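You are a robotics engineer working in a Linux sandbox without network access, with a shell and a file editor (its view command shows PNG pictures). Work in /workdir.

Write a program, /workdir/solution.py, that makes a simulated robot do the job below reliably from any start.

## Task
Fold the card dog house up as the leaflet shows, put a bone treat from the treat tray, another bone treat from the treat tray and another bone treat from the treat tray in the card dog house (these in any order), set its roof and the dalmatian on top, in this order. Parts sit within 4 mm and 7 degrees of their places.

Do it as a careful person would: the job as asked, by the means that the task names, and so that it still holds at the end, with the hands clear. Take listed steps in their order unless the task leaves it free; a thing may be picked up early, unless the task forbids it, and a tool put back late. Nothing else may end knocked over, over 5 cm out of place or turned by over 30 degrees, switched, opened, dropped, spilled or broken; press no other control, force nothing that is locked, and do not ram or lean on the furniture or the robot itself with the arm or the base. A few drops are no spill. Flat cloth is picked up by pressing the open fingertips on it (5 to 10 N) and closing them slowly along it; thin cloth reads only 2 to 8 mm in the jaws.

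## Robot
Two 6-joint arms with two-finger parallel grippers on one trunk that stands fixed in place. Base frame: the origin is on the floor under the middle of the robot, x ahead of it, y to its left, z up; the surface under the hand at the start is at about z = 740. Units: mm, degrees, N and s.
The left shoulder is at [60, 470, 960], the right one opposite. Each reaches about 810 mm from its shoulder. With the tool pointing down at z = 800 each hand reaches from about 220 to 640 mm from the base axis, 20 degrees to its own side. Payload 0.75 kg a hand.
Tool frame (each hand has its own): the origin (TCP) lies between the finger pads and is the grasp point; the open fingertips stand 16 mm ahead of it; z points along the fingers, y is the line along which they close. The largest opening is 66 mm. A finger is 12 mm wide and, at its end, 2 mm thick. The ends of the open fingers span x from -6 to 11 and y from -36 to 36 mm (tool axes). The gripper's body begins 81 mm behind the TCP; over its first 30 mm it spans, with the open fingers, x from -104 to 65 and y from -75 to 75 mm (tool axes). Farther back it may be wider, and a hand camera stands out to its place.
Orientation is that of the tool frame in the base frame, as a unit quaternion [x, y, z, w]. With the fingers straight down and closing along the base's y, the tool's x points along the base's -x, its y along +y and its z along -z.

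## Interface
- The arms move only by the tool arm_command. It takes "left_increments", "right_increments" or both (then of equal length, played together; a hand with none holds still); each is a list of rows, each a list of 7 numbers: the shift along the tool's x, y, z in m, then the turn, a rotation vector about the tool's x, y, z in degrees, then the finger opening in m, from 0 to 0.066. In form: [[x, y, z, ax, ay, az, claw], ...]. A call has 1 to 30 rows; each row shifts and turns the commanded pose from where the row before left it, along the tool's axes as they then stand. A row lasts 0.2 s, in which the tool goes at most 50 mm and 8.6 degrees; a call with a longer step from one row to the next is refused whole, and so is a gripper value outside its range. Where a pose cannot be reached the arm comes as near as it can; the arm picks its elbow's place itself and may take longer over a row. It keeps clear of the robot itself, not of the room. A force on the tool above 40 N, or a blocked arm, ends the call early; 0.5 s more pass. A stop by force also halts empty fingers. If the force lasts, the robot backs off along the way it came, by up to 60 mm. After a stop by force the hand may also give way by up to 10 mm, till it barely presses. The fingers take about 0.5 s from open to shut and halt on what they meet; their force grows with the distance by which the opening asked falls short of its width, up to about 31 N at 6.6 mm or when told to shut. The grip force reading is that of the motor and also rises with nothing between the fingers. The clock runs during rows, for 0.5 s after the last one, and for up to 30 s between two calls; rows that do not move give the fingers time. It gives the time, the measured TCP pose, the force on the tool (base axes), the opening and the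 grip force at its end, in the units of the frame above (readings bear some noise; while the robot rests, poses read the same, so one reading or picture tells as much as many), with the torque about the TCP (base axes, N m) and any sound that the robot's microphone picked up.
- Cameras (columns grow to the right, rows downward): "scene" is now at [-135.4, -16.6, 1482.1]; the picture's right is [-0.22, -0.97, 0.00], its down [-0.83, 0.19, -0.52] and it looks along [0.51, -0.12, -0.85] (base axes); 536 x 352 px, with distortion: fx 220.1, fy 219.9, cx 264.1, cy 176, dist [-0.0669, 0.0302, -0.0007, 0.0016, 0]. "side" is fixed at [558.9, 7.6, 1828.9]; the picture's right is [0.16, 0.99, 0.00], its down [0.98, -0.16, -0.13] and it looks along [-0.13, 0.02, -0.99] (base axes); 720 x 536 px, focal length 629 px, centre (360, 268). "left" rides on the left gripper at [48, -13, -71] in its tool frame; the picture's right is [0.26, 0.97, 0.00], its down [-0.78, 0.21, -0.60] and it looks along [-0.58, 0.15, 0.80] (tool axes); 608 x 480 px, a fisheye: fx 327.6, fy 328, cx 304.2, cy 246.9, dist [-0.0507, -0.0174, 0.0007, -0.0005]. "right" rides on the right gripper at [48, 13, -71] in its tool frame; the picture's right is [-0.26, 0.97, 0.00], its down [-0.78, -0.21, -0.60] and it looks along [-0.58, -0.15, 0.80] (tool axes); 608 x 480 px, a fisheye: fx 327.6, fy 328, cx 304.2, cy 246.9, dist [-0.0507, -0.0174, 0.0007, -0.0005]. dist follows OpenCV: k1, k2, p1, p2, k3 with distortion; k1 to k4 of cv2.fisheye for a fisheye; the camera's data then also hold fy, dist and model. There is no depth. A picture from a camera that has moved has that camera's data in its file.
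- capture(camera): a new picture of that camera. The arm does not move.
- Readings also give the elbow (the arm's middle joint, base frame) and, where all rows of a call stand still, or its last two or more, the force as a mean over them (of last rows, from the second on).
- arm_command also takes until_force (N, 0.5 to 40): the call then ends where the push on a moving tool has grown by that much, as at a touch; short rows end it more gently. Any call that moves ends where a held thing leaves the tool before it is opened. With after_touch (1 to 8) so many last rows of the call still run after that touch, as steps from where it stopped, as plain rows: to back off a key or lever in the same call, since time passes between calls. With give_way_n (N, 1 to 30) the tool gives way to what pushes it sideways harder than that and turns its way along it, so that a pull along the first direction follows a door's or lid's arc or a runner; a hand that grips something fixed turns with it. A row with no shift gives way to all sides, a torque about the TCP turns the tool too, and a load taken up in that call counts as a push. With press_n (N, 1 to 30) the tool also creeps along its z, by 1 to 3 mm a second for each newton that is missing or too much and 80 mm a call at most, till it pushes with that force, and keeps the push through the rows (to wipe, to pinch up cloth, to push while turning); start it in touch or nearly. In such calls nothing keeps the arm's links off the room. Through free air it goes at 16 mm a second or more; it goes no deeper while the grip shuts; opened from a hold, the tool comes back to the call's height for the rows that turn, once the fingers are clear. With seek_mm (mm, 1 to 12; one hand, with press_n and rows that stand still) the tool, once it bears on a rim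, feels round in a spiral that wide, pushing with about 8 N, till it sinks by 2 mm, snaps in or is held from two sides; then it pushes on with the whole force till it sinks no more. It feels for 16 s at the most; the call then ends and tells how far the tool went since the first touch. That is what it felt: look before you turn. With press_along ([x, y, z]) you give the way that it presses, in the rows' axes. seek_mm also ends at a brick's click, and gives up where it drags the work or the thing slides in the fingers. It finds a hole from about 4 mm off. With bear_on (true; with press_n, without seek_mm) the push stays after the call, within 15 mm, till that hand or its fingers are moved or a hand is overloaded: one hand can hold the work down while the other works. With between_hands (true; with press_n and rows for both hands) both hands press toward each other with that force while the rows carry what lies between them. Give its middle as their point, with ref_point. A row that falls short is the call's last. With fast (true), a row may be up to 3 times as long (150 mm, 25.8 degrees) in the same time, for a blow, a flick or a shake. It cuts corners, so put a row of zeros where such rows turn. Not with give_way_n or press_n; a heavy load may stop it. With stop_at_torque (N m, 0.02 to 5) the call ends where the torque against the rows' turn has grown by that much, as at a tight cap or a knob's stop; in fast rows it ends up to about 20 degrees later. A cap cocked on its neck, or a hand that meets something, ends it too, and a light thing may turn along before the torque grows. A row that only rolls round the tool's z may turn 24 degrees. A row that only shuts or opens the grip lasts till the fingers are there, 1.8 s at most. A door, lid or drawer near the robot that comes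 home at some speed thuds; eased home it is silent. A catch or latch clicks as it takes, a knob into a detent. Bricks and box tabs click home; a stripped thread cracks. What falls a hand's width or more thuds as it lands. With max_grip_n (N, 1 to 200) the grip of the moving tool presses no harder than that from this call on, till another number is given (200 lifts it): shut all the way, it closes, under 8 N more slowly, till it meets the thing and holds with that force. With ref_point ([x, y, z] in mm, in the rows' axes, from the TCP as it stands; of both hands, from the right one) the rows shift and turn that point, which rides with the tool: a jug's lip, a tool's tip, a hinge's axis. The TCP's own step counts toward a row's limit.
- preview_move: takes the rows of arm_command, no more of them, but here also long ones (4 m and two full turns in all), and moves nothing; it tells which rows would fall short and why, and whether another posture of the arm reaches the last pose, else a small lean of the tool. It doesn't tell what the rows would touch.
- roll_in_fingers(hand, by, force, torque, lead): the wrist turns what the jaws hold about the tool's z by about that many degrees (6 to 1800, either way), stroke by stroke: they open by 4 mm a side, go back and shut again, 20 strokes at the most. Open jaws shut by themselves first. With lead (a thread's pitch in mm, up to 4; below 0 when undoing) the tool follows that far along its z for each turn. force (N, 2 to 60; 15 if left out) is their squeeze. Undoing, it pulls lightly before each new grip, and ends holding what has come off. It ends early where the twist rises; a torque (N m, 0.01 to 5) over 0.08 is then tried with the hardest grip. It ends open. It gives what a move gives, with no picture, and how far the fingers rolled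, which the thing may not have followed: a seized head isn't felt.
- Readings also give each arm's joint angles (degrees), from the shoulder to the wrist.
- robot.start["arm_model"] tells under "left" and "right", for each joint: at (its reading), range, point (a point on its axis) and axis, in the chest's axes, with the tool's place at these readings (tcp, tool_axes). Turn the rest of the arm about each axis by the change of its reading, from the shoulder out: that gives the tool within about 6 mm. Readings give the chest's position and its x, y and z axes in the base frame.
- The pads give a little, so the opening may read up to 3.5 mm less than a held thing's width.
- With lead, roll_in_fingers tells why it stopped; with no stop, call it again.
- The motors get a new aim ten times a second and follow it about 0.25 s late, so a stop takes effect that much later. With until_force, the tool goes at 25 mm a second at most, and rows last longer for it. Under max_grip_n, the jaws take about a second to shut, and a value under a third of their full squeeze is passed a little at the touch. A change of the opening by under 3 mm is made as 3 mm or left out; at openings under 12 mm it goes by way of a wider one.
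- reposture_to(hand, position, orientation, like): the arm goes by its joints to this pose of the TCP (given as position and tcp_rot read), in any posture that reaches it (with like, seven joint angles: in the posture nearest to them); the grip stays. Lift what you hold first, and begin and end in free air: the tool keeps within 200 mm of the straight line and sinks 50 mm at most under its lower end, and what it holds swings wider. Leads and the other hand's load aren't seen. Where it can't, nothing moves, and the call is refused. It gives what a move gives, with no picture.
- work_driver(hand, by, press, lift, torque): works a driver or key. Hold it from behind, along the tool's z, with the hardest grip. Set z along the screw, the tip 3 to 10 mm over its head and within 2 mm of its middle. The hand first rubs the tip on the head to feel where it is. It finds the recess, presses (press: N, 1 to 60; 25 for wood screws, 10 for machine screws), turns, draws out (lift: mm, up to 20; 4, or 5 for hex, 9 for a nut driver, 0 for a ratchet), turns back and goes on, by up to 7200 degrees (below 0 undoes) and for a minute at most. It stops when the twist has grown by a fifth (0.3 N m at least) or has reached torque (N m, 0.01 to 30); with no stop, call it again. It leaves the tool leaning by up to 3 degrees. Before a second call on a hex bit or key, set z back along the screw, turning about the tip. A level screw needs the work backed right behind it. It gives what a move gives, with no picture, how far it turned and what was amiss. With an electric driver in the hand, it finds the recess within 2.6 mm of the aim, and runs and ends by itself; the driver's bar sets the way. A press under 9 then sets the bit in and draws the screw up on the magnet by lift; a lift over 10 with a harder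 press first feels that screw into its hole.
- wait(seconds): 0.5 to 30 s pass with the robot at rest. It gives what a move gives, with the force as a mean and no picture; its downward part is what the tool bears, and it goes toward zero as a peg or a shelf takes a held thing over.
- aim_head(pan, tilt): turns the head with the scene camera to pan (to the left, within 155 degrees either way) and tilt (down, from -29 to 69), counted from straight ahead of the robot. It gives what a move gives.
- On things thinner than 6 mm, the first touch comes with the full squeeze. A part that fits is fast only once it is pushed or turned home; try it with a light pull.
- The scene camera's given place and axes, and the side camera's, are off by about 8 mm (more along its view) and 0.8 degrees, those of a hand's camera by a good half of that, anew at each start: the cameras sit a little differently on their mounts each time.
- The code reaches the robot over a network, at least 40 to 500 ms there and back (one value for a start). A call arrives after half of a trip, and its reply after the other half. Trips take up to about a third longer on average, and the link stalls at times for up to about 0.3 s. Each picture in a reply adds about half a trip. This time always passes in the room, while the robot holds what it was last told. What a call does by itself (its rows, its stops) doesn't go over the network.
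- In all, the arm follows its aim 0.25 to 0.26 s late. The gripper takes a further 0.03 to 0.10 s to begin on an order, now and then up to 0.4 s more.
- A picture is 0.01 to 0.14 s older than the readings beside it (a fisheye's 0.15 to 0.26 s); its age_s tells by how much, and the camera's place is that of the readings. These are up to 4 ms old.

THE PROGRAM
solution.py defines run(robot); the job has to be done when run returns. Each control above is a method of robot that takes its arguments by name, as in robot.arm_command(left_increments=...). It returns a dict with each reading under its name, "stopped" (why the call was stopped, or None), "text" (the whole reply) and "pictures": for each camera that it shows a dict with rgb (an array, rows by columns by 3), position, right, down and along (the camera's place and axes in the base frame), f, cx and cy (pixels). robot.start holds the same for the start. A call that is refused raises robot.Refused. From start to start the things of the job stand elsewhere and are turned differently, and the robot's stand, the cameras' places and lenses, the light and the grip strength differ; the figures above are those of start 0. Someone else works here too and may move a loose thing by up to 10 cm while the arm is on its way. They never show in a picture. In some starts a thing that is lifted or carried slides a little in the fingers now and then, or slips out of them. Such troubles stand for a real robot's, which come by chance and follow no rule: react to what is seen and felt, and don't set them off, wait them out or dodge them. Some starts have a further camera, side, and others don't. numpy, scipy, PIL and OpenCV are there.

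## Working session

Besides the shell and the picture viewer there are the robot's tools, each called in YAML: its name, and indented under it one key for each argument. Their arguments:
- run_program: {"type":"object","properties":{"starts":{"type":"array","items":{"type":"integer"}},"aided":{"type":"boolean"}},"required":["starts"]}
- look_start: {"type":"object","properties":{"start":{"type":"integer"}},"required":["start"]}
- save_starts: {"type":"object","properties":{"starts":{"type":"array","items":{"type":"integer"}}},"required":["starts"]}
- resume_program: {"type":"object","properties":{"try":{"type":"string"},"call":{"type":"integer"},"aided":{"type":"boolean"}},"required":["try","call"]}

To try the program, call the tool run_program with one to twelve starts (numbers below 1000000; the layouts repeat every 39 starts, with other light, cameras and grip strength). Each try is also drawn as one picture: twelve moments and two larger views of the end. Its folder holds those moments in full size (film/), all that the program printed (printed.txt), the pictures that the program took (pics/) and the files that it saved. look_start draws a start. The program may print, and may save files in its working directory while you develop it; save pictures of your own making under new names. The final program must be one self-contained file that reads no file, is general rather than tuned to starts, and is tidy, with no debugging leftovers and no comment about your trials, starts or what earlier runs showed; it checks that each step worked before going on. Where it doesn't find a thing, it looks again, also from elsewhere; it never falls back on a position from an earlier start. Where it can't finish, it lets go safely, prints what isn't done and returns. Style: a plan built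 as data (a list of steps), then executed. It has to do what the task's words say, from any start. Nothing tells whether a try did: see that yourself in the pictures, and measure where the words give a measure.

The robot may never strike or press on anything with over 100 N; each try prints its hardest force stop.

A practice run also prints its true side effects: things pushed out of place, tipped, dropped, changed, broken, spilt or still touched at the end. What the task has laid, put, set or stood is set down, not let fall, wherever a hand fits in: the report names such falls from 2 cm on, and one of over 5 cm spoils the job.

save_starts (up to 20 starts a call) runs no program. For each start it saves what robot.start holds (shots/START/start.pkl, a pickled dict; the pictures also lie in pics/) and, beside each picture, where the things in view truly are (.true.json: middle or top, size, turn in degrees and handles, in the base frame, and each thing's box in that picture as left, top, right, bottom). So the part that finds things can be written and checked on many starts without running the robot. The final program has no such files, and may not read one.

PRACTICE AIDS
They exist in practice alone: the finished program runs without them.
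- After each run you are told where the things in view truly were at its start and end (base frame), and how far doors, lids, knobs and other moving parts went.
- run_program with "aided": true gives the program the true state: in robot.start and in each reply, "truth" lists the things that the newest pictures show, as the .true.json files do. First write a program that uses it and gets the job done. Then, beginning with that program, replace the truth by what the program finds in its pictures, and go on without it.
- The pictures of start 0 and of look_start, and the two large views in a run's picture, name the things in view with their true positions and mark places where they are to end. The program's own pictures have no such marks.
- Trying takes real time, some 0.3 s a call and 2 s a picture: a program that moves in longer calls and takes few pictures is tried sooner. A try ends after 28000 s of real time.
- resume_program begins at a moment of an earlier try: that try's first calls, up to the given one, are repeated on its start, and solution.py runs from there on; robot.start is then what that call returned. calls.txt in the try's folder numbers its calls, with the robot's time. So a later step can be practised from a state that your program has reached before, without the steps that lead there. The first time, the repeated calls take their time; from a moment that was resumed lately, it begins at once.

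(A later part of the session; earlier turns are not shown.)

```bash
cd /workdir; cat src/a_geom.py src/b_camera.py src/c_arm.py
```

```text
"""Folds the card dog house, fills it with three treats, and sets its roof and the dalmatian on top."""
import copy

import cv2
import numpy as np
from scipy.ndimage import gaussian_filter1d
from scipy.optimize import least_squares
from scipy.spatial.transform import Rotation

# ---------------------------------------------------------------- geometry (mm, degrees)

TABLE = 740.0
UP = np.array([0.0, 0.0, 1.0])


def vec(*values):
    return np.array(values, float)


def unit(v):
    v = np.asarray(v, float)
    return v / (np.linalg.norm(v, axis=-1, keepdims=True) + 1e-12)


def sin(a):
    return np.sin(np.radians(a))


def cos(a):
    return np.cos(np.radians(a))


def atan2(y, x):
    return np.degrees(np.arctan2(y, x))


def wrap(a, period=360.0):
    return (a + period / 2) % period - period / 2


def rx(a):
    c, s = cos(a), sin(a)
    return np.array([[1, 0, 0], [0, c, -s], [0, s, c]])


def ry(a):
    c, s = cos(a), sin(a)
    return np.array([[c, 0, s], [0, 1, 0], [-s, 0, c]])


def rz(a):
    c, s = cos(a), sin(a)
    return np.array([[c, -s, 0], [s, c, 0], [0, 0, 1]])


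def rot(rotvec):
    return cv2.Rodrigues(np.radians(np.asarray(rotvec, float)))[0]


def rotvec(R):
    return Rotation.from_matrix(R).as_rotvec(degrees=True)


def aim(z, x):
    """The axes with this z, and with x as near to the given direction as may be."""
    z = unit(z)
    x = unit(np.asarray(x, float) - z * np.dot(x, z))
    return np.column_stack([x, np.cross(z, x), z])


class Frame:
    """A rigid pose: origin p and axes R."""

    def __init__(self, p=(0, 0, 0), R=np.eye(3)):
        self.p, self.R = np.array(p, float), np.array(R, float)

    def __matmul__(self, other):
        return Frame(self.p + self.R @ other.p, self.R @ other.R)

    def __call__(self, points):
        return np.asarray(points, float) @ self.R.T + self.p

    def inv(self):
        return Frame(-self.R.T @ self.p, self.R.T)

    def shifted(self, d):
        return Frame(self.p + d, self.R)

    def nudged(self, six):
        """Shifted by the first three numbers and turned about its origin by the last three."""
        return Frame(self.p + six[:3], rot(six[3:]) @ self.R)

    def towards(self, other, share):
        return Frame(self.p + share * (other.p - self.p), self.R @ rot(share * rotvec(self.R.T @ other.R)))


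def hinged(point, R):
    """The motion that turns by R about a point."""
    return Frame(np.asarray(point, float) - R @ point, R)


# ---------------------------------------------------------------- arm kinematics

SIDE = {"left": 1, "right": -1}
UPPER_ARM, FOREARM, HAND, ELBOW_SET = 305.9, 300.0, 200.0, 11.23
JOINT_LOW = vec(-170, -100, 14, -170, 12, -170)
JOINT_HIGH = vec(170, 68, 170, 170, 122, 170)
REACH = 596.0


def shoulder(hand):
    return vec(60, 470 * SIDE[hand], 960)


def links(hand, q):
    """The frames at the elbow, at the wrist and at the TCP."""
    s = SIDE[hand]
    R = rz(-s * q[0]) @ ry(q[1])
    elbow = Frame(shoulder(hand) + R @ vec(59.55, 0, 300), R @ ry(q[2]))
    wrist = Frame(elbow([0, 0, FOREARM]), elbow.R @ rz(-s * q[3]) @ ry(q[4]))
    return elbow, wrist, Frame(wrist([0, 0, HAND]), wrist.R @ rz(-s * q[5]))


def forward(hand, q):
    return links(hand, q)[2]


def inverse(hand, pose):
    """The joint angles for a pose, and the distance from shoulder to wrist that it needs."""
    s = SIDE[hand]
    w = pose.p - HAND * pose.R[:, 2] - shoulder(hand)
    reach = np.linalg.norm(w)
    d = min(reach, UPPER_ARM + FOREARM - 0.01)
    raised = np.degrees(np.arccos((UPPER_ARM ** 2 + d * d - FOREARM ** 2) / (2 * UPPER_ARM * d)))
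    bent = 180 - np.degrees(np.arccos((UPPER_ARM ** 2 + FOREARM ** 2 - d * d) / (2 * UPPER_ARM * FOREARM)))
    azimuth = atan2(w[1], w[0])
    q1, q2 = np.degrees(np.arccos(w[2] / reach)) - raised - ELBOW_SET, bent + ELBOW_SET
    M = (rz(azimuth) @ ry(q1 + q2)).T @ pose.R
    pitch = np.degrees(np.arccos(np.clip(M[2, 2], -1, 1)))
    return vec(-s * azimuth, q1, q2, -s * atan2(M[1, 2], M[0, 2]), pitch, -s * atan2(M[2, 1], -M[2, 0])), reach


def joint_axes(hand, q):
    """Each joint's axis and a point on it."""
    s = SIDE[hand]
    elbow, wrist, _ = links(hand, q)
    axes = [-s * UP, elbow.R[:, 1], elbow.R[:, 1], -s * elbow.R[:, 2], wrist.R[:, 1], -s * wrist.R[:, 2]]
    return np.array(axes), np.array([shoulder(hand)] * 2 + [elbow.p] + [wrist.p] * 3)


def levers(hand, q, point):
    """The way that a point of the tool goes per radian of each joint."""
    axes, origins = joint_axes(hand, q)
    return np.cross(axes, point - origins)


# ---------------------------------------------------------------- cameras

class Camera:
    """A picture with its lens and its pose (x right, y down, z along the view)."""

    def __init__(self, picture):
        u, _, vt = np.linalg.svd(np.array([picture["right"], picture["down"], picture["along"]], float).T)
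        self.pose = Frame(picture["position"], u @ vt)
        self.f = vec(picture["f"], picture.get("fy", picture["f"]))
        self.centre = vec(picture["cx"], picture["cy"])
        self.fisheye = picture.get("model") == "fisheye"
        self.k = np.array(picture.get("dist", [0] * 5), float)
        self.rgb = np.asarray(picture["rgb"])
        self.cache = {}

    def at(self, pose):
        other = copy.copy(self)
        other.pose = pose
        return other

    def project(self, points):
        Q = (np.asarray(points, float) - self.pose.p) @ self.pose.R
        k = self.k
        if self.fisheye:
            r = np.hypot(Q[..., 0], Q[..., 1]) + 1e-9
            t = np.minimum(np.arctan2(r, Q[..., 2]), 1.45)
            t2 = t * t
            ab = Q[..., :2] * (t * (1 + t2 * (k[0] + t2 * (k[1] + t2 * (k[2] + t2 * k[3])))) / r)[..., None]
        else:
            ab = self._distort(np.clip(Q[..., :2] / np.maximum(Q[..., 2:], 1e-3), -2, 2))
        return ab * self.f + self.centre

    def _distort(self, ab):
        k, a, b = self.k, ab[..., 0], ab[..., 1]
        r2 = a * a + b * b
        d = 1 + r2 * (k[0] + r2 * (k[1] + r2 * k[4]))
        return np.stack([a * d + 2 * k[2] * a * b + k[3] * (r2 + 2 * a * a),
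                         b * d + k[2] * (r2 + 2 * b * b) + 2 * k[3] * a * b], -1)

    def rays(self, pixels):
        seen = (np.asarray(pixels, float) - self.centre) / self.f
        k = self.k
        if self.fisheye:
            r = np.linalg.norm(seen, axis=-1, keepdims=True) + 1e-9
            t = r.copy()
            for _ in range(8):
                t2 = t * t
                t = np.minimum(r / (1 + t2 * (k[0] + t2 * (k[1] + t2 * (k[2] + t2 * k[3])))), 1.5)
            local = np.concatenate([seen / r * np.sin(t), np.cos(t)], -1)
        else:
            ab = seen.copy()
            for _ in range(10):
                ab = ab + seen - self._distort(ab)
            local = unit(np.concatenate([ab, np.ones_like(ab[..., :1])], -1))
        return local @ self.pose.R.T

    def on_level(self, pixels, z):
        """Where the pixels' rays meet the level z."""
        rays = self.rays(pixels)
        return self.pose.p + rays * ((z - self.pose.p[2]) / np.minimum(rays[..., 2:], -1e-3))

    def across(self, points, tangents, outward):
        """The pixels of edge points, and the picture's directions across the edges, pointing outward."""
        uv = self.project(points)
        t = self.project(points + 0.1 * tangents) - uv
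        n = unit(np.stack([-t[:, 1], t[:, 0]], 1))
        flip = np.sum((self.project(points + 0.1 * outward) - uv) * n, 1) < 0
        return uv, np.where(flip[:, None], -n, n)

    def layer(self, name):
        """A smoothed channel of the picture, or the mask of a material."""
        if not self.cache:
            self.cache.update(materials(self.rgb))
        return self.cache[name]


def materials(rgb):
    smooth = cv2.GaussianBlur(rgb.astype(np.float32), (0, 0), 0.8)
    r, g, b = cv2.split(smooth)
    warm, yellow = (r - g) / (r + g + 8), (r - b) / (r + b + 8)
    masks = {"card": (warm > 0.015) & (warm < 0.2) & (yellow > 0.06) & (r > 55),
             "mat": (warm < -0.07) & (g > 35),
             "roof": (warm > 0.27) & (r > 45) & (g - b < 0.12 * r),
             "treat": (warm > 0.17) & (r > 45) & (g - b > 0.14 * r)}
    layers = {name: mask.astype(np.float32) for name, mask in masks.items()}
    return {"red": r, "green": g, "blue": b, "grey": smooth.mean(2), **layers}


def sample(image, uv):
    flat = np.asarray(uv, np.float32).reshape(-1, 2)
    width = 4096
    padded = np.zeros((-(-max(len(flat), 1) // width) * width, 2), np.float32)
    padded[:len(flat)] = flat
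    values = cv2.remap(image, padded.reshape(-1, width, 2), None, cv2.INTER_LINEAR)
    return values.reshape(len(padded), *image.shape[2:])[:len(flat)].reshape(uv.shape[:-1] + image.shape[2:])


def scan(uv, n, span):
    """Steps along short lines across edges, and the pixels at these steps."""
    steps = np.arange(-span, span + 0.01, 0.5)
    return steps, uv[:, None] + n[:, None] * steps[:, None]


def slope(image, lines):
    """The rise per pixel along scan lines."""
    return 2 * gaussian_filter1d(sample(image, lines), 1.5, axis=1, order=1, mode="nearest")


def summit(score, steps):
    """The place and height of each row's highest score."""
    i = np.clip(score.argmax(1), 1, len(steps) - 2)
    a, b, c = (score[np.arange(len(i)), i + k] for k in (-1, 0, 1))
    return steps[i] + 0.5 * np.clip(0.5 * (a - c) / np.minimum(a - 2 * b + c, -1e-9), -1, 1), b


# ---------------------------------------------------------------- hand cameras against the fingers

TIP = vec(2.6, 0, 15.6)


def nominal_mount(hand):
    s = SIDE[hand]
    return Frame(vec(48, -13 * s, -71), aim(vec(-0.5765, 0.1527 * s, 0.8027), vec(0.256 * s, 0.9667, 0)))


def finger_outline(opening):
    """Points, tangents and outward directions of the fingers' outline as the hand's camera sees it."""
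    points, outward = [], []
    for s in (1, -1):
        pad = opening / 2 - 0.34
        back, front, share = np.arange(2, 26, 1.5), np.arange(2, 44, 2.5), np.linspace(0.15, 0.85, 8)
        points += [np.stack([7.39 + 0.21 * back, s * (pad + 2.71 + 0.41 * back), TIP[2] - back], 1),
                   np.stack([-2.13 - 0.35 * front, s * (pad + 0.1 * front), TIP[2] - front], 1),
                   np.stack([-2.13 + 9.52 * share, s * pad + 0 * share, TIP[2] + 0 * share], 1)]
        outward += [np.tile(o, (len(p), 1)) for o, p in zip(([0.7, 0.7 * s, 0.3], [-1, 0, 0.3], [0, 0, 1]), points[-3:])]
    return np.vstack(points), np.vstack([np.gradient(p, axis=0) for p in points]), np.vstack(outward)


def find_mount(camera, hand, opening):
    """The camera's pose in the tool frame, and the share of the fingers' outline that bears it out."""
    nominal = nominal_mount(hand)
    points, tangents, outward = finger_outline(opening)
    grey = camera.layer("grey")
    dark = np.log(np.minimum(cv2.GaussianBlur(grey, (0, 0), 1.3), 75) + 10)
    _, n = camera.at(nominal).across(points, tangents, outward)
    shift = np.zeros(3)
    for step, count in ((1.5, 9), (0.5, 3)):
        axis = step * np.arange(-count, count + 1)
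        grid = shift + np.stack(np.meshgrid(axis, axis, axis), -1).reshape(-1, 3)
        uv = camera.at(nominal).project(points - grid[:, None])
        shift = grid[(sample(dark, uv + 3 * n) - sample(dark, uv - 3 * n)).sum(1).argmax()]
    six = np.r_[shift, 0, 0, 0]
    for span in (6, 3):
        uv, n = camera.at(nominal.nudged(six)).across(points, tangents, outward)
        steps, lines = scan(uv, n, span)
        offset, rise = summit(slope(grey, lines) / (1 + (sample(grey, lines - 3 * n[:, None]) / 55) ** 4), steps)
        seen = uv + n * offset[:, None]

        def misfit(x):
            gaps = np.sum((camera.at(nominal.nudged(x)).project(points) - seen) * n, 1)[rise > 5]
            return np.r_[gaps / 0.8, x[:3] / 8, x[3:] / 0.6]
        six = least_squares(misfit, six, loss="cauchy").x
    return nominal.nudged(six), np.sum(np.abs(misfit(six)[:-6]) < 1) / len(points)


# ---------------------------------------------------------------- what is known

class Belief:
    """Named blocks of numbers with one joint covariance: the arms' errors and the things' poses."""

    def __init__(self):
        self.x, self.P, self.index = np.zeros(0), np.zeros((0, 0)), {}

    def __getitem__(self, name):
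        return self.x[self.index[name]]

    def set(self, name, mean, sigma):
        n = len(mean)
        if name not in self.index:
            self.index[name] = np.arange(len(self.x), len(self.x) + n)
            self.x, self.P = np.r_[self.x, np.zeros(n)], np.pad(self.P, (0, n))
        i = self.index[name]
        self.x[i], self.P[i, :], self.P[:, i] = mean, 0, 0
        self.P[i, i] = np.square(sigma)

    def sigma(self, name):
        i = self.index[name]
        return np.sqrt(self.P[i, i])

    def loosen(self, name, sigma):
        i = self.index[name]
        self.P[i, i] += np.square(sigma)

    def fade(self, name, keep, sigma):
        """Lets a block drift back toward zero with the given spread."""
        i = self.index[name]
        self.x[i] *= keep
        self.P[i, :] *= keep
        self.P[:, i] *= keep
        self.loosen(name, np.sqrt(1 - keep ** 2) * np.asarray(sigma))

    def copy(self):
        return copy.deepcopy(self)

    def adopt(self, other):
        self.x, self.P, self.index = other.x.copy(), other.P.copy(), dict(other.index)

    def refine(self, prior, names, misfit, soft=1.5, rounds=3):
        """Fits the named blocks to residuals (in units of their noise), starting from the present values."""
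        i = np.concatenate([self.index[name] for name in names])
        stiffness = np.linalg.inv(prior.P[np.ix_(i, i)])
        for _ in range(rounds):
            r = misfit()
            J = np.empty((len(r), len(i)))
            for column, k in enumerate(i):
                self.x[k] += 0.01
                J[:, column] = (misfit() - r) / 0.01
                self.x[k] -= 0.01
            w = 1 / (1 + (r / soft) ** 2)
            H = J.T @ (J * w[:, None]) + stiffness
            self.x[i] -= np.linalg.solve(H, J.T @ (w * r) + stiffness @ (self.x[i] - prior.x[i]))
        gain = prior.P[:, i] @ stiffness
        self.x = prior.x + gain @ (self.x[i] - prior.x[i])
        P = prior.P - gain @ (prior.P[np.ix_(i, i)] - np.linalg.inv(H)) @ gain.T
        self.P = (P + P.T) / 2


# ---------------------------------------------------------------- one arm

STICTION = vec(0.13, 0.80, 0.36, 0.22, 0.22, 0.15)      # degrees by which each joint trails its command
SOFTNESS = vec(1.33, 0.22, 0.25, 5.4, 1.5, 5.5)         # degrees per N m
ERROR_MEAN = vec(0, 0, 0, 0, 0, 0, 0.7, 0, 0, 0, 0.38, 0, 0, 0, 0)
ERROR_SIGMA = vec(0.7, 0.4, 0.4, 3, 3, 3, 0.3, 0.3, 1, 0.1, 0.15, 0.3, 5, 5, 3)
PLAY_SIGMA = vec(0.7, 0.7, 0.6, 0.2, 0.2, 0.2)


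class Goal:
    """A true pose of the TCP, with the opening (None: as before) and a force to exert at the fingertips."""

    def __init__(self, pose, opening=None, push=(0, 0, 0)):
        self.pose, self.opening, self.push = pose, opening, np.array(push, float)


class Arm:
    """Turns true poses into commands, allowing for the readings' errors, for sag and for friction."""

    def __init__(self, hand, belief, reply):
        self.hand, self.belief = hand, belief
        self.blocks = [hand + " error", hand + " play"]
        belief.set(self.blocks[0], ERROR_MEAN, ERROR_SIGMA)
        belief.set(self.blocks[1], np.zeros(6), PLAY_SIGMA)
        self.mount = nominal_mount(hand)
        self.read(reply)
        self.command = self.reading
        self.opening = self.width
        self.trim = np.zeros(6)
        self.wanted, self.heading, self.push = self.q.copy(), np.zeros(6), np.zeros(3)
        self.looked_from = self.q.copy()

    def read(self, reply):
        hand = self.hand
        self.reading = Frame(reply[hand + "_position"], Rotation.from_quat(reply[hand + "_tcp_rot"]).as_matrix())
        self.q = inverse(hand, self.reading)[0]
        self.force = np.array(reply[hand + "_ft_force"], float)
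        self.width = float(reply[hand + "_gripper_width"])

    def true_pose(self, q, belief=None):
        error, play = ((belief or self.belief)[name] for name in self.blocks)
        pose = forward(self.hand, q + error[:6]) @ Frame(error[6:9], rot(error[9:12]))
        return pose.shifted(error[12:]).nudged(play)

    def joints_for(self, pose):
        error, play = (self.belief[name] for name in self.blocks)
        plain = pose.nudged(-play).shifted(-error[12:]) @ Frame(error[6:9], rot(error[9:12])).inv()
        q, reach = inverse(self.hand, plain)
        return q - error[:6], reach

    def margin(self, pose):
        """How far inside the arm's range a pose lies; below zero it is out of it."""
        q, reach = self.joints_for(pose)
        return min(np.min(q - JOINT_LOW), np.min(JOINT_HIGH - q), (REACH - reach) / 2)

    @property
    def pose(self):
        return self.true_pose(self.q)

    @property
    def target(self):
        return self.true_pose(self.wanted)

    def lead(self, q, heading, push):
        """The angles by which the command has to lead the joints."""
        tip = forward(self.hand, q)(TIP)
        lever = levers(self.hand, q, tip) / 1000
        sag = vec(0, 0.55 - 1.9 * sin(q[1] + ELBOW_SET), 0, 4.5 * lever[3, 2], -0.7 + 2.5 * lever[4, 2], 0)
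        return self.trim + sag + STICTION * heading + SOFTNESS * (lever @ push)

    def step(self, q, push, opening):
        """The rows that take the arm on to these joint angles."""
        change = q - self.wanted
        self.heading = np.where(np.abs(change) > 0.02, np.sign(change), self.heading)
        self.wanted, self.push, self.opening = q, push, opening
        return forward(self.hand, q + self.lead(q, self.heading, push))

    def learn(self, moved):
        """Corrects the lead by what the joints that moved in free air fell short."""
        self.trim += np.where(moved, 0.7, 0) * np.clip(self.wanted - self.q, -2, 2)


# ---------------------------------------------------------------- both arms

class Stopped(Exception):
    """A move was cut short."""


class Body:
    """The robot: moves, pictures and sounds."""

    def __init__(self, robot):
        self.robot, self.reply, self.belief = robot, robot.start, Belief()
        self.arms = {hand: Arm(hand, self.belief, robot.start) for hand in SIDE}
        self.heard = ""

    def take(self, reply):
        self.reply = reply
        self.heard += str(reply.get("sound", ""))
        for arm in self.arms.values():
            arm.read(reply)
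            if "commanded pose is now the measured" in reply["text"]:
                arm.command, arm.wanted, arm.push = arm.reading, arm.q.copy(), np.zeros(3)

    def picture(self, name):
        camera = Camera(self.robot.capture(camera=name)["pictures"][name])
        if name not in self.arms:
            return camera
        arm = self.arms[name]
        self.belief.fade(arm.blocks[1], 0.9 * np.exp(-np.abs(arm.q - arm.looked_from).sum() / 60), PLAY_SIGMA)
        arm.looked_from = arm.q.copy()
        return camera.at(arm.pose @ arm.mount)

    def play(self, tracks, **options):
        """Runs lists of (joint angles, push, opening), one a hand and all equally long, a row for each entry."""
        rows = {hand: [] for hand in tracks}
        for entries in zip(*tracks.values()):
            ends = {hand: self.arms[hand].step(*entry) for hand, entry in zip(tracks, entries)}
            starts = {hand: self.arms[hand].command for hand in tracks}
            parts = max(max(np.linalg.norm(ends[h].p - starts[h].p) / 49,
                            np.linalg.norm(rotvec(starts[h].R.T @ ends[h].R)) / 8.5) for h in tracks)
            parts = max(1, int(np.ceil(parts)))
            for hand in tracks:
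                arm = self.arms[hand]
                for k in range(parts):
                    pose = starts[hand].towards(ends[hand], (k + 1) / parts)
                    change, arm.command = arm.command.inv() @ pose, pose
                    rows[hand].append([*map(float, change.p / 1000), *map(float, rotvec(change.R)),
                                       float(np.clip(arm.opening, 0, 66)) / 1000])
        for first in range(0, len(rows[next(iter(rows))]), 30):
            self.take(self.robot.arm_command(**{h + "_increments": r[first:first + 30] for h, r in rows.items()}, **options))
            if self.reply["stopped"]:
                raise Stopped(self.reply["stopped"])

    def move(self, speed=25, turn=6, rest=0, free=False, options=None, **goals):
        """Takes the hands along straight lines through their goals, by at most speed and turn a row."""
        goals = {hand: way if isinstance(way, list) else [way] for hand, way in goals.items()}
        goals = {hand: [g if isinstance(g, Goal) else Goal(g) for g in way] for hand, way in goals.items()}
        arms = [self.arms[hand] for hand in goals]
        before = {arm.hand: arm.q for arm in arms}
        last = {arm.hand: Goal(arm.target, arm.opening, arm.push) for arm in arms}
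        tracks = {hand: [] for hand in goals}
        for stage in zip(*goals.values()):
            count = max(max(np.linalg.norm(g.pose.p - last[h].pose.p) / speed, np.linalg.norm(g.push - last[h].push) / 6,
                            np.linalg.norm(rotvec(g.pose.R.T @ last[h].pose.R)) / turn) for h, g in zip(goals, stage))
            count = max(1, int(np.ceil(count)))
            for arm, goal in zip(arms, stage):
                start = last[arm.hand]
                opening = start.opening if goal.opening is None else goal.opening
                for share in np.arange(1, count + 1) / count:
                    q, reach = arm.joints_for(start.pose.towards(goal.pose, share))
                    if reach > REACH + 8 or np.any(q < JOINT_LOW - 4) or np.any(q > JOINT_HIGH + 4):
                        raise Stopped(f"out of the {arm.hand} arm's range")
                    tracks[arm.hand].append((q, start.push + share * (goal.push - start.push), opening))
                last[arm.hand] = Goal(goal.pose, opening, goal.push)
        self.play({hand: track + track[-1:] * rest for hand, track in tracks.items()}, **(options or {}))
        if free:
            for arm in arms:
                arm.learn(np.abs(arm.q - before[arm.hand]) > 0.15)

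    def swing(self, hand, pose, opening=None):
        """Takes a hand to a pose by its joints, slowing toward the end."""
        arm = self.arms[hand]
        before, start, end = arm.q, arm.wanted, arm.joints_for(pose)[0]
        way = np.linalg.norm(pose.p - arm.target.p)
        count = int(max(np.max(np.abs(end - start) / vec(4, 4, 5, 7, 6, 8)), way / 38)) + 2
        shares = np.r_[np.arange(1, count) / (count - 0.6), 1]
        opening = arm.opening if opening is None else opening
        self.play({hand: [(start + share * (end - start), np.zeros(3), opening) for share in shares]})
        arm.learn(np.abs(arm.q - before) > 0.15)

    def settle(self, hand, pose, tolerance=0.7, tries=4):
        """Brings a free hand to a pose, joint by joint, and leaves the joints in the middle of their slack."""
        arm = self.arms[hand]
        q = arm.joints_for(pose)[0]
        for _ in range(tries):
            if np.linalg.norm(arm.pose(TIP) - pose(TIP)) < tolerance:
                break
            before, short = arm.q, q - arm.q
            matters = np.abs(short) * np.linalg.norm(levers(hand, q, pose(TIP)), axis=1).clip(100) / 57.3 > tolerance / 3
            arm.wanted, arm.heading = q, np.where(matters, np.sign(short), 0)
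            self.play({hand: [(q, np.zeros(3), arm.opening)] * 2})
            arm.learn(matters | (np.abs(arm.q - before) > 0.15))
        return np.linalg.norm(arm.pose(TIP) - pose(TIP))
```

```bash
cd /workdir; cat src/d_house.py src/e_see.py src/f_room.py
```

```text
# ---------------------------------------------------------------- the card house

CARD = 2.0
GABLE_HINGE, GABLE_APEX = 56.1, 159.3
EAR_HINGE, WALL_HINGE, TOP_HINGE, INNER_HINGE, WALL_END = 68.5, 70.8, 122.8, 127.5, 178.3
ENDS = (-1, 1)
HINGES = ([("gable", sy) for sy in ENDS] + [("ear", sx, sy) for sx in ENDS for sy in ENDS]
          + [(part, sx) for sx in ENDS for part in ("outer", "top", "inner")])


def panel_shapes():
    """Each panel's corners in the flat blank; the door is in the gable at -y."""
    shapes = {("base",): [(WALL_HINGE, -GABLE_HINGE), (WALL_HINGE, GABLE_HINGE),
                          (-WALL_HINGE, GABLE_HINGE), (-WALL_HINGE, -GABLE_HINGE)]}
    for s in ENDS:
        shapes["gable", s] = np.multiply([(-EAR_HINGE, GABLE_HINGE), (EAR_HINGE, GABLE_HINGE), (EAR_HINGE, 112.6),
                                          (0, GABLE_APEX), (-EAR_HINGE, 112.6)], (1, s))
        for part, x0, y0, x1, y1 in (("outer", WALL_HINGE, 56.3, TOP_HINGE, 56.3), ("top", TOP_HINGE, 53.3, INNER_HINGE, 53),
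                                     ("inner", INNER_HINGE, 53, WALL_END, 50.3)):
            shapes[part, s] = np.multiply([(x0, y0), (x0, -y0), (x1, -y1), (x1, y1)], (s, 1))
        for sy in ENDS:
            shapes["ear", s, sy] = np.multiply([(EAR_HINGE, 106.3), (EAR_HINGE, 57.6), (120.3, 58.3), (120.3, 90.3),
                                                (95, 104)], (s, sy))
    return {name: np.c_[np.array(corners, float), np.zeros(len(corners))] for name, corners in shapes.items()}


SHAPES = panel_shapes()


def panel_frames(angles):
    """For each panel, the motion from the flat blank to its place; angles as in HINGES."""
    a = dict(zip(HINGES, angles))
    frames = {("base",): Frame()}
    for s in ENDS:
        frames["gable", s] = hinged(vec(0, s * GABLE_HINGE, 0), rx(s * a["gable", s]))
        for sx in ENDS:
            frames["ear", sx, s] = frames["gable", s] @ hinged(vec(sx * EAR_HINGE, 0, 0), ry(-sx * a["ear", sx, s]))
        chain = Frame()
        for part, x in (("outer", WALL_HINGE), ("top", TOP_HINGE), ("inner", INNER_HINGE)):
            chain = frames[part, s] = chain @ hinged(vec(s * x, 0, 0), ry(-s * a[part, s]))
    return frames


def blank_edges(spacing=5.0):
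    """Points along the panels' edges and the base's slots: panel, point, tangent, outward direction."""
    rows = []
    for name, corners in SHAPES.items():
        for a, b in zip(corners, np.roll(corners, -1, 0)):
            length, t = np.linalg.norm(b - a), unit(b - a)
            out = np.cross(t, UP) * np.sign(np.cross(t, UP) @ (a - corners.mean(0)))
            count = int((length - 6) / spacing)
            rows += [(name, a + t * s, t, out) for s in np.linspace(3, length - 3, max(count + 1, 0)) if length > 12]
    for sx in ENDS:
        for y in (-38, -33, -27, -22, 22, 27, 33, 38):
            rows += [(("base",), vec(sx * 66.3 + e * 1.7, y, 0), vec(0, 1, 0), vec(-e, 0, 0)) for e in ENDS]
    names = list(SHAPES)
    return (np.array([names.index(r[0]) for r in rows]), *(np.array([r[k] for r in rows]) for k in (1, 2, 3)))


EDGE_PANEL, EDGE_POINT, EDGE_TANGENT, EDGE_OUT = blank_edges()


def house_frame(belief):
    x, y, yaw = belief["house"]
    return Frame(vec(x, y, TABLE + CARD / 2), rz(yaw))


def placed_panels(belief):
    """Rotations and origins of all panels, in the order of SHAPES."""
    house, frames = house_frame(belief), panel_frames(belief["folds"])
    placed = [house @ frames[name] for name in SHAPES]
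    return np.array([f.R for f in placed]), np.array([f.p for f in placed])


def hidden_by_panels(eye, points, Rs, ps, skip):
    """Which points lie behind a panel other than their own, seen from the eye."""
    hidden = np.zeros(len(points), bool)
    for k, corners in enumerate(SHAPES.values()):
        e, local = (eye - ps[k]) @ Rs[k], (points - ps[k]) @ Rs[k]
        share = e[2] / (e[2] - local[:, 2] + 1e-9)
        hit = e + share[:, None] * (local - e)
        sides = np.cross(np.roll(corners, -1, 0) - corners, hit[:, None] - corners)[..., 2]
        inside = np.all(sides > 0, 1) | np.all(sides < 0, 1)
        hidden |= inside & (share > 0) & (share < 1) & (np.abs(local[:, 2]) > 1.5) & (skip != k)
    return hidden


# ---------------------------------------------------------------- seeing the house

class View:
    """A picture whose camera pose follows the belief."""

    def __init__(self, camera, arm=None):
        self.camera, self.arm = camera, arm
        self.q = None if arm is None else arm.q.copy()
        self.blocks = arm.blocks if arm else ["head"]

    def posed(self, belief):
        if self.arm is None:
            return self.camera.at(self.camera.pose.nudged(belief["head"]))
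        return self.camera.at(self.arm.true_pose(self.q, belief) @ self.arm.mount)


def house_edges(belief, camera):
    """The edges of the card that can be seen: their indices and their points on the card's faces."""
    Rs, ps = placed_panels(belief)
    R, p = Rs[EDGE_PANEL], ps[EDGE_PANEL]
    eye = np.einsum("nji,nj->ni", R, camera.pose.p - p) - EDGE_POINT
    local = EDGE_POINT + UP * (CARD / 2 * np.sign(eye[:, 2]))[:, None]
    world = np.einsum("nij,nj->ni", R, local) + p
    uv = camera.project(world)
    height, width = camera.rgb.shape[:2]
    shown = (uv > 4).all(1) & (uv < (width - 5, height - 5)).all(1) & (np.abs(unit(eye)[:, 2]) > 0.1)
    shown &= ~hidden_by_panels(camera.pose.p, world, Rs, ps, EDGE_PANEL)
    return np.flatnonzero(shown), local


def edge_points(belief, which, local, frames=None):
    Rs, ps = frames or placed_panels(belief)
    R = Rs[EDGE_PANEL[which]]
    return np.einsum("nij,nj->ni", R, local[which]) + ps[EDGE_PANEL[which]]


def match_house(belief, view, span):
    """Looks across the predicted edges for the step from card to mat."""
    camera = view.posed(belief)
    which, local = house_edges(belief, camera)
    R = placed_panels(belief)[0][EDGE_PANEL[which]]
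    tangent, out = (np.einsum("nij,nj->ni", R, v[which]) for v in (EDGE_TANGENT, EDGE_OUT))
    uv, n = camera.across(edge_points(belief, which, local), tangent, out)
    steps, lines = scan(uv, n, span)
    card, mat = camera.layer("card"), camera.layer("mat")
    beyond = np.max([sample(mat, lines + d * n[:, None]) for d in (1.5, 3, 6)], 0)
    score = -slope(camera.layer("red"), lines) * sample(card, lines - 3 * n[:, None]) * beyond
    offset, strength = summit(score, steps)
    good = strength > 4
    return which[good], local, (uv + n * offset[:, None])[good], n[good]


def fit_house(belief, view, blocks=("house",), spans=(16, 10, 5, 3), rough=None):
    """Refines the belief with one picture; returns how many edge points agree."""
    prior = belief.copy()
    if rough:
        belief.refine(prior, [*view.blocks, *blocks], rough, soft=20)
    for span in spans:
        which, local, seen, n = match_house(belief, view, span)
        if len(which) < 8:
            belief.adopt(prior)
            return 0

        def misfit():
            return np.sum((view.posed(belief).project(edge_points(belief, which, local)) - seen) * n, 1)
        belief.refine(prior, [*view.blocks, *blocks], misfit, soft=max(0.6, span / 5), rounds=2)
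    return int(np.sum(np.abs(misfit()) < 1))


def align_blank(belief, view, reach=45):
    """Shifts the belief so that the blank's outline roughly meets the picture's."""
    camera = view.posed(belief)
    card, mat = (cv2.GaussianBlur(camera.layer(name), (0, 0), 3) for name in ("card", "mat"))
    axis = np.arange(-reach, reach + 1, 5.0)
    grid = np.stack(np.meshgrid(axis, axis, [0]), -1).reshape(-1, 1, 3)
    house, best = house_frame(belief), (-1, None)
    for turn in np.arange(-9, 10, 3):
        for rise in (-15, 0, 15):
            trial = Frame(house.p + rise * UP, rz(turn) @ house.R)
            inside, outside = (camera.project(trial(EDGE_POINT[::3] + d * EDGE_OUT[::3]) + grid) for d in (-5, 5))
            score = (sample(card, inside) * sample(mat, outside)).sum(1)
            if score.max() > best[0]:
                best = (score.max(), trial.shifted(grid[score.argmax(), 0]))
    seen = camera.project(best[1](EDGE_POINT[::10]))
    use = np.all((seen > 0) & (seen < camera.rgb.shape[1::-1]), 1)
    return lambda: (view.posed(belief).project(house_frame(belief)(EDGE_POINT[::10])) - seen)[use].ravel() / 4



# ---------------------------------------------------------------- keeping clear

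def hand_balls(hand, pose, opening):
    """The hand as balls: rows of x, y, z and radius."""
    balls = [(52, -14 * SIDE[hand], -77, 13), (-82, 0, -112, 29), (-45, 0, -115, 18), (0, 0, -125, 34), (0, 0, -185, 38)]
    balls += [(x, y, -95, 16) for x in (-12, 8) for y in (-60, -36, -12, 12, 36, 60)]
    for s in ENDS:
        for depth in (8, 20, 35, 52, 72):
            r = 1.4 + 0.2 * depth
            balls += [(TIP[0] - 0.07 * depth + e * (3.4 + 0.08 * depth), s * (opening / 2 + 0.05 * depth + r),
                       TIP[2] - depth, r) for e in ENDS]
    balls = np.array(balls, float)
    return np.c_[pose(balls[:, :3]), balls[:, 3]]


def gap_between(a, b):
    return np.min(np.linalg.norm(a[:, None, :3] - b[:, :3], axis=2) - a[:, None, 3] - b[:, 3])


def gap_to_box(balls, frame, half):
    outside = np.abs(frame.inv()(balls[:, :3])) - half
    return np.min(np.linalg.norm(np.maximum(outside, 0), axis=1) + np.minimum(outside.max(1), 0) - balls[:, 3])


def gap_to_panel(balls, frame, corners):
    local = frame.inv()(balls[:, :3])
    sides = unit(np.cross(np.roll(corners, -1, 0) - corners, UP))
    sides *= np.sign(np.sum(sides * (corners - corners.mean(0)), 1, keepdims=True))
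    beside = np.maximum(np.sum((local[:, None] - corners) * sides, 2).max(1), 0)
    return np.min(np.hypot(beside, local[:, 2]) - balls[:, 3])
```

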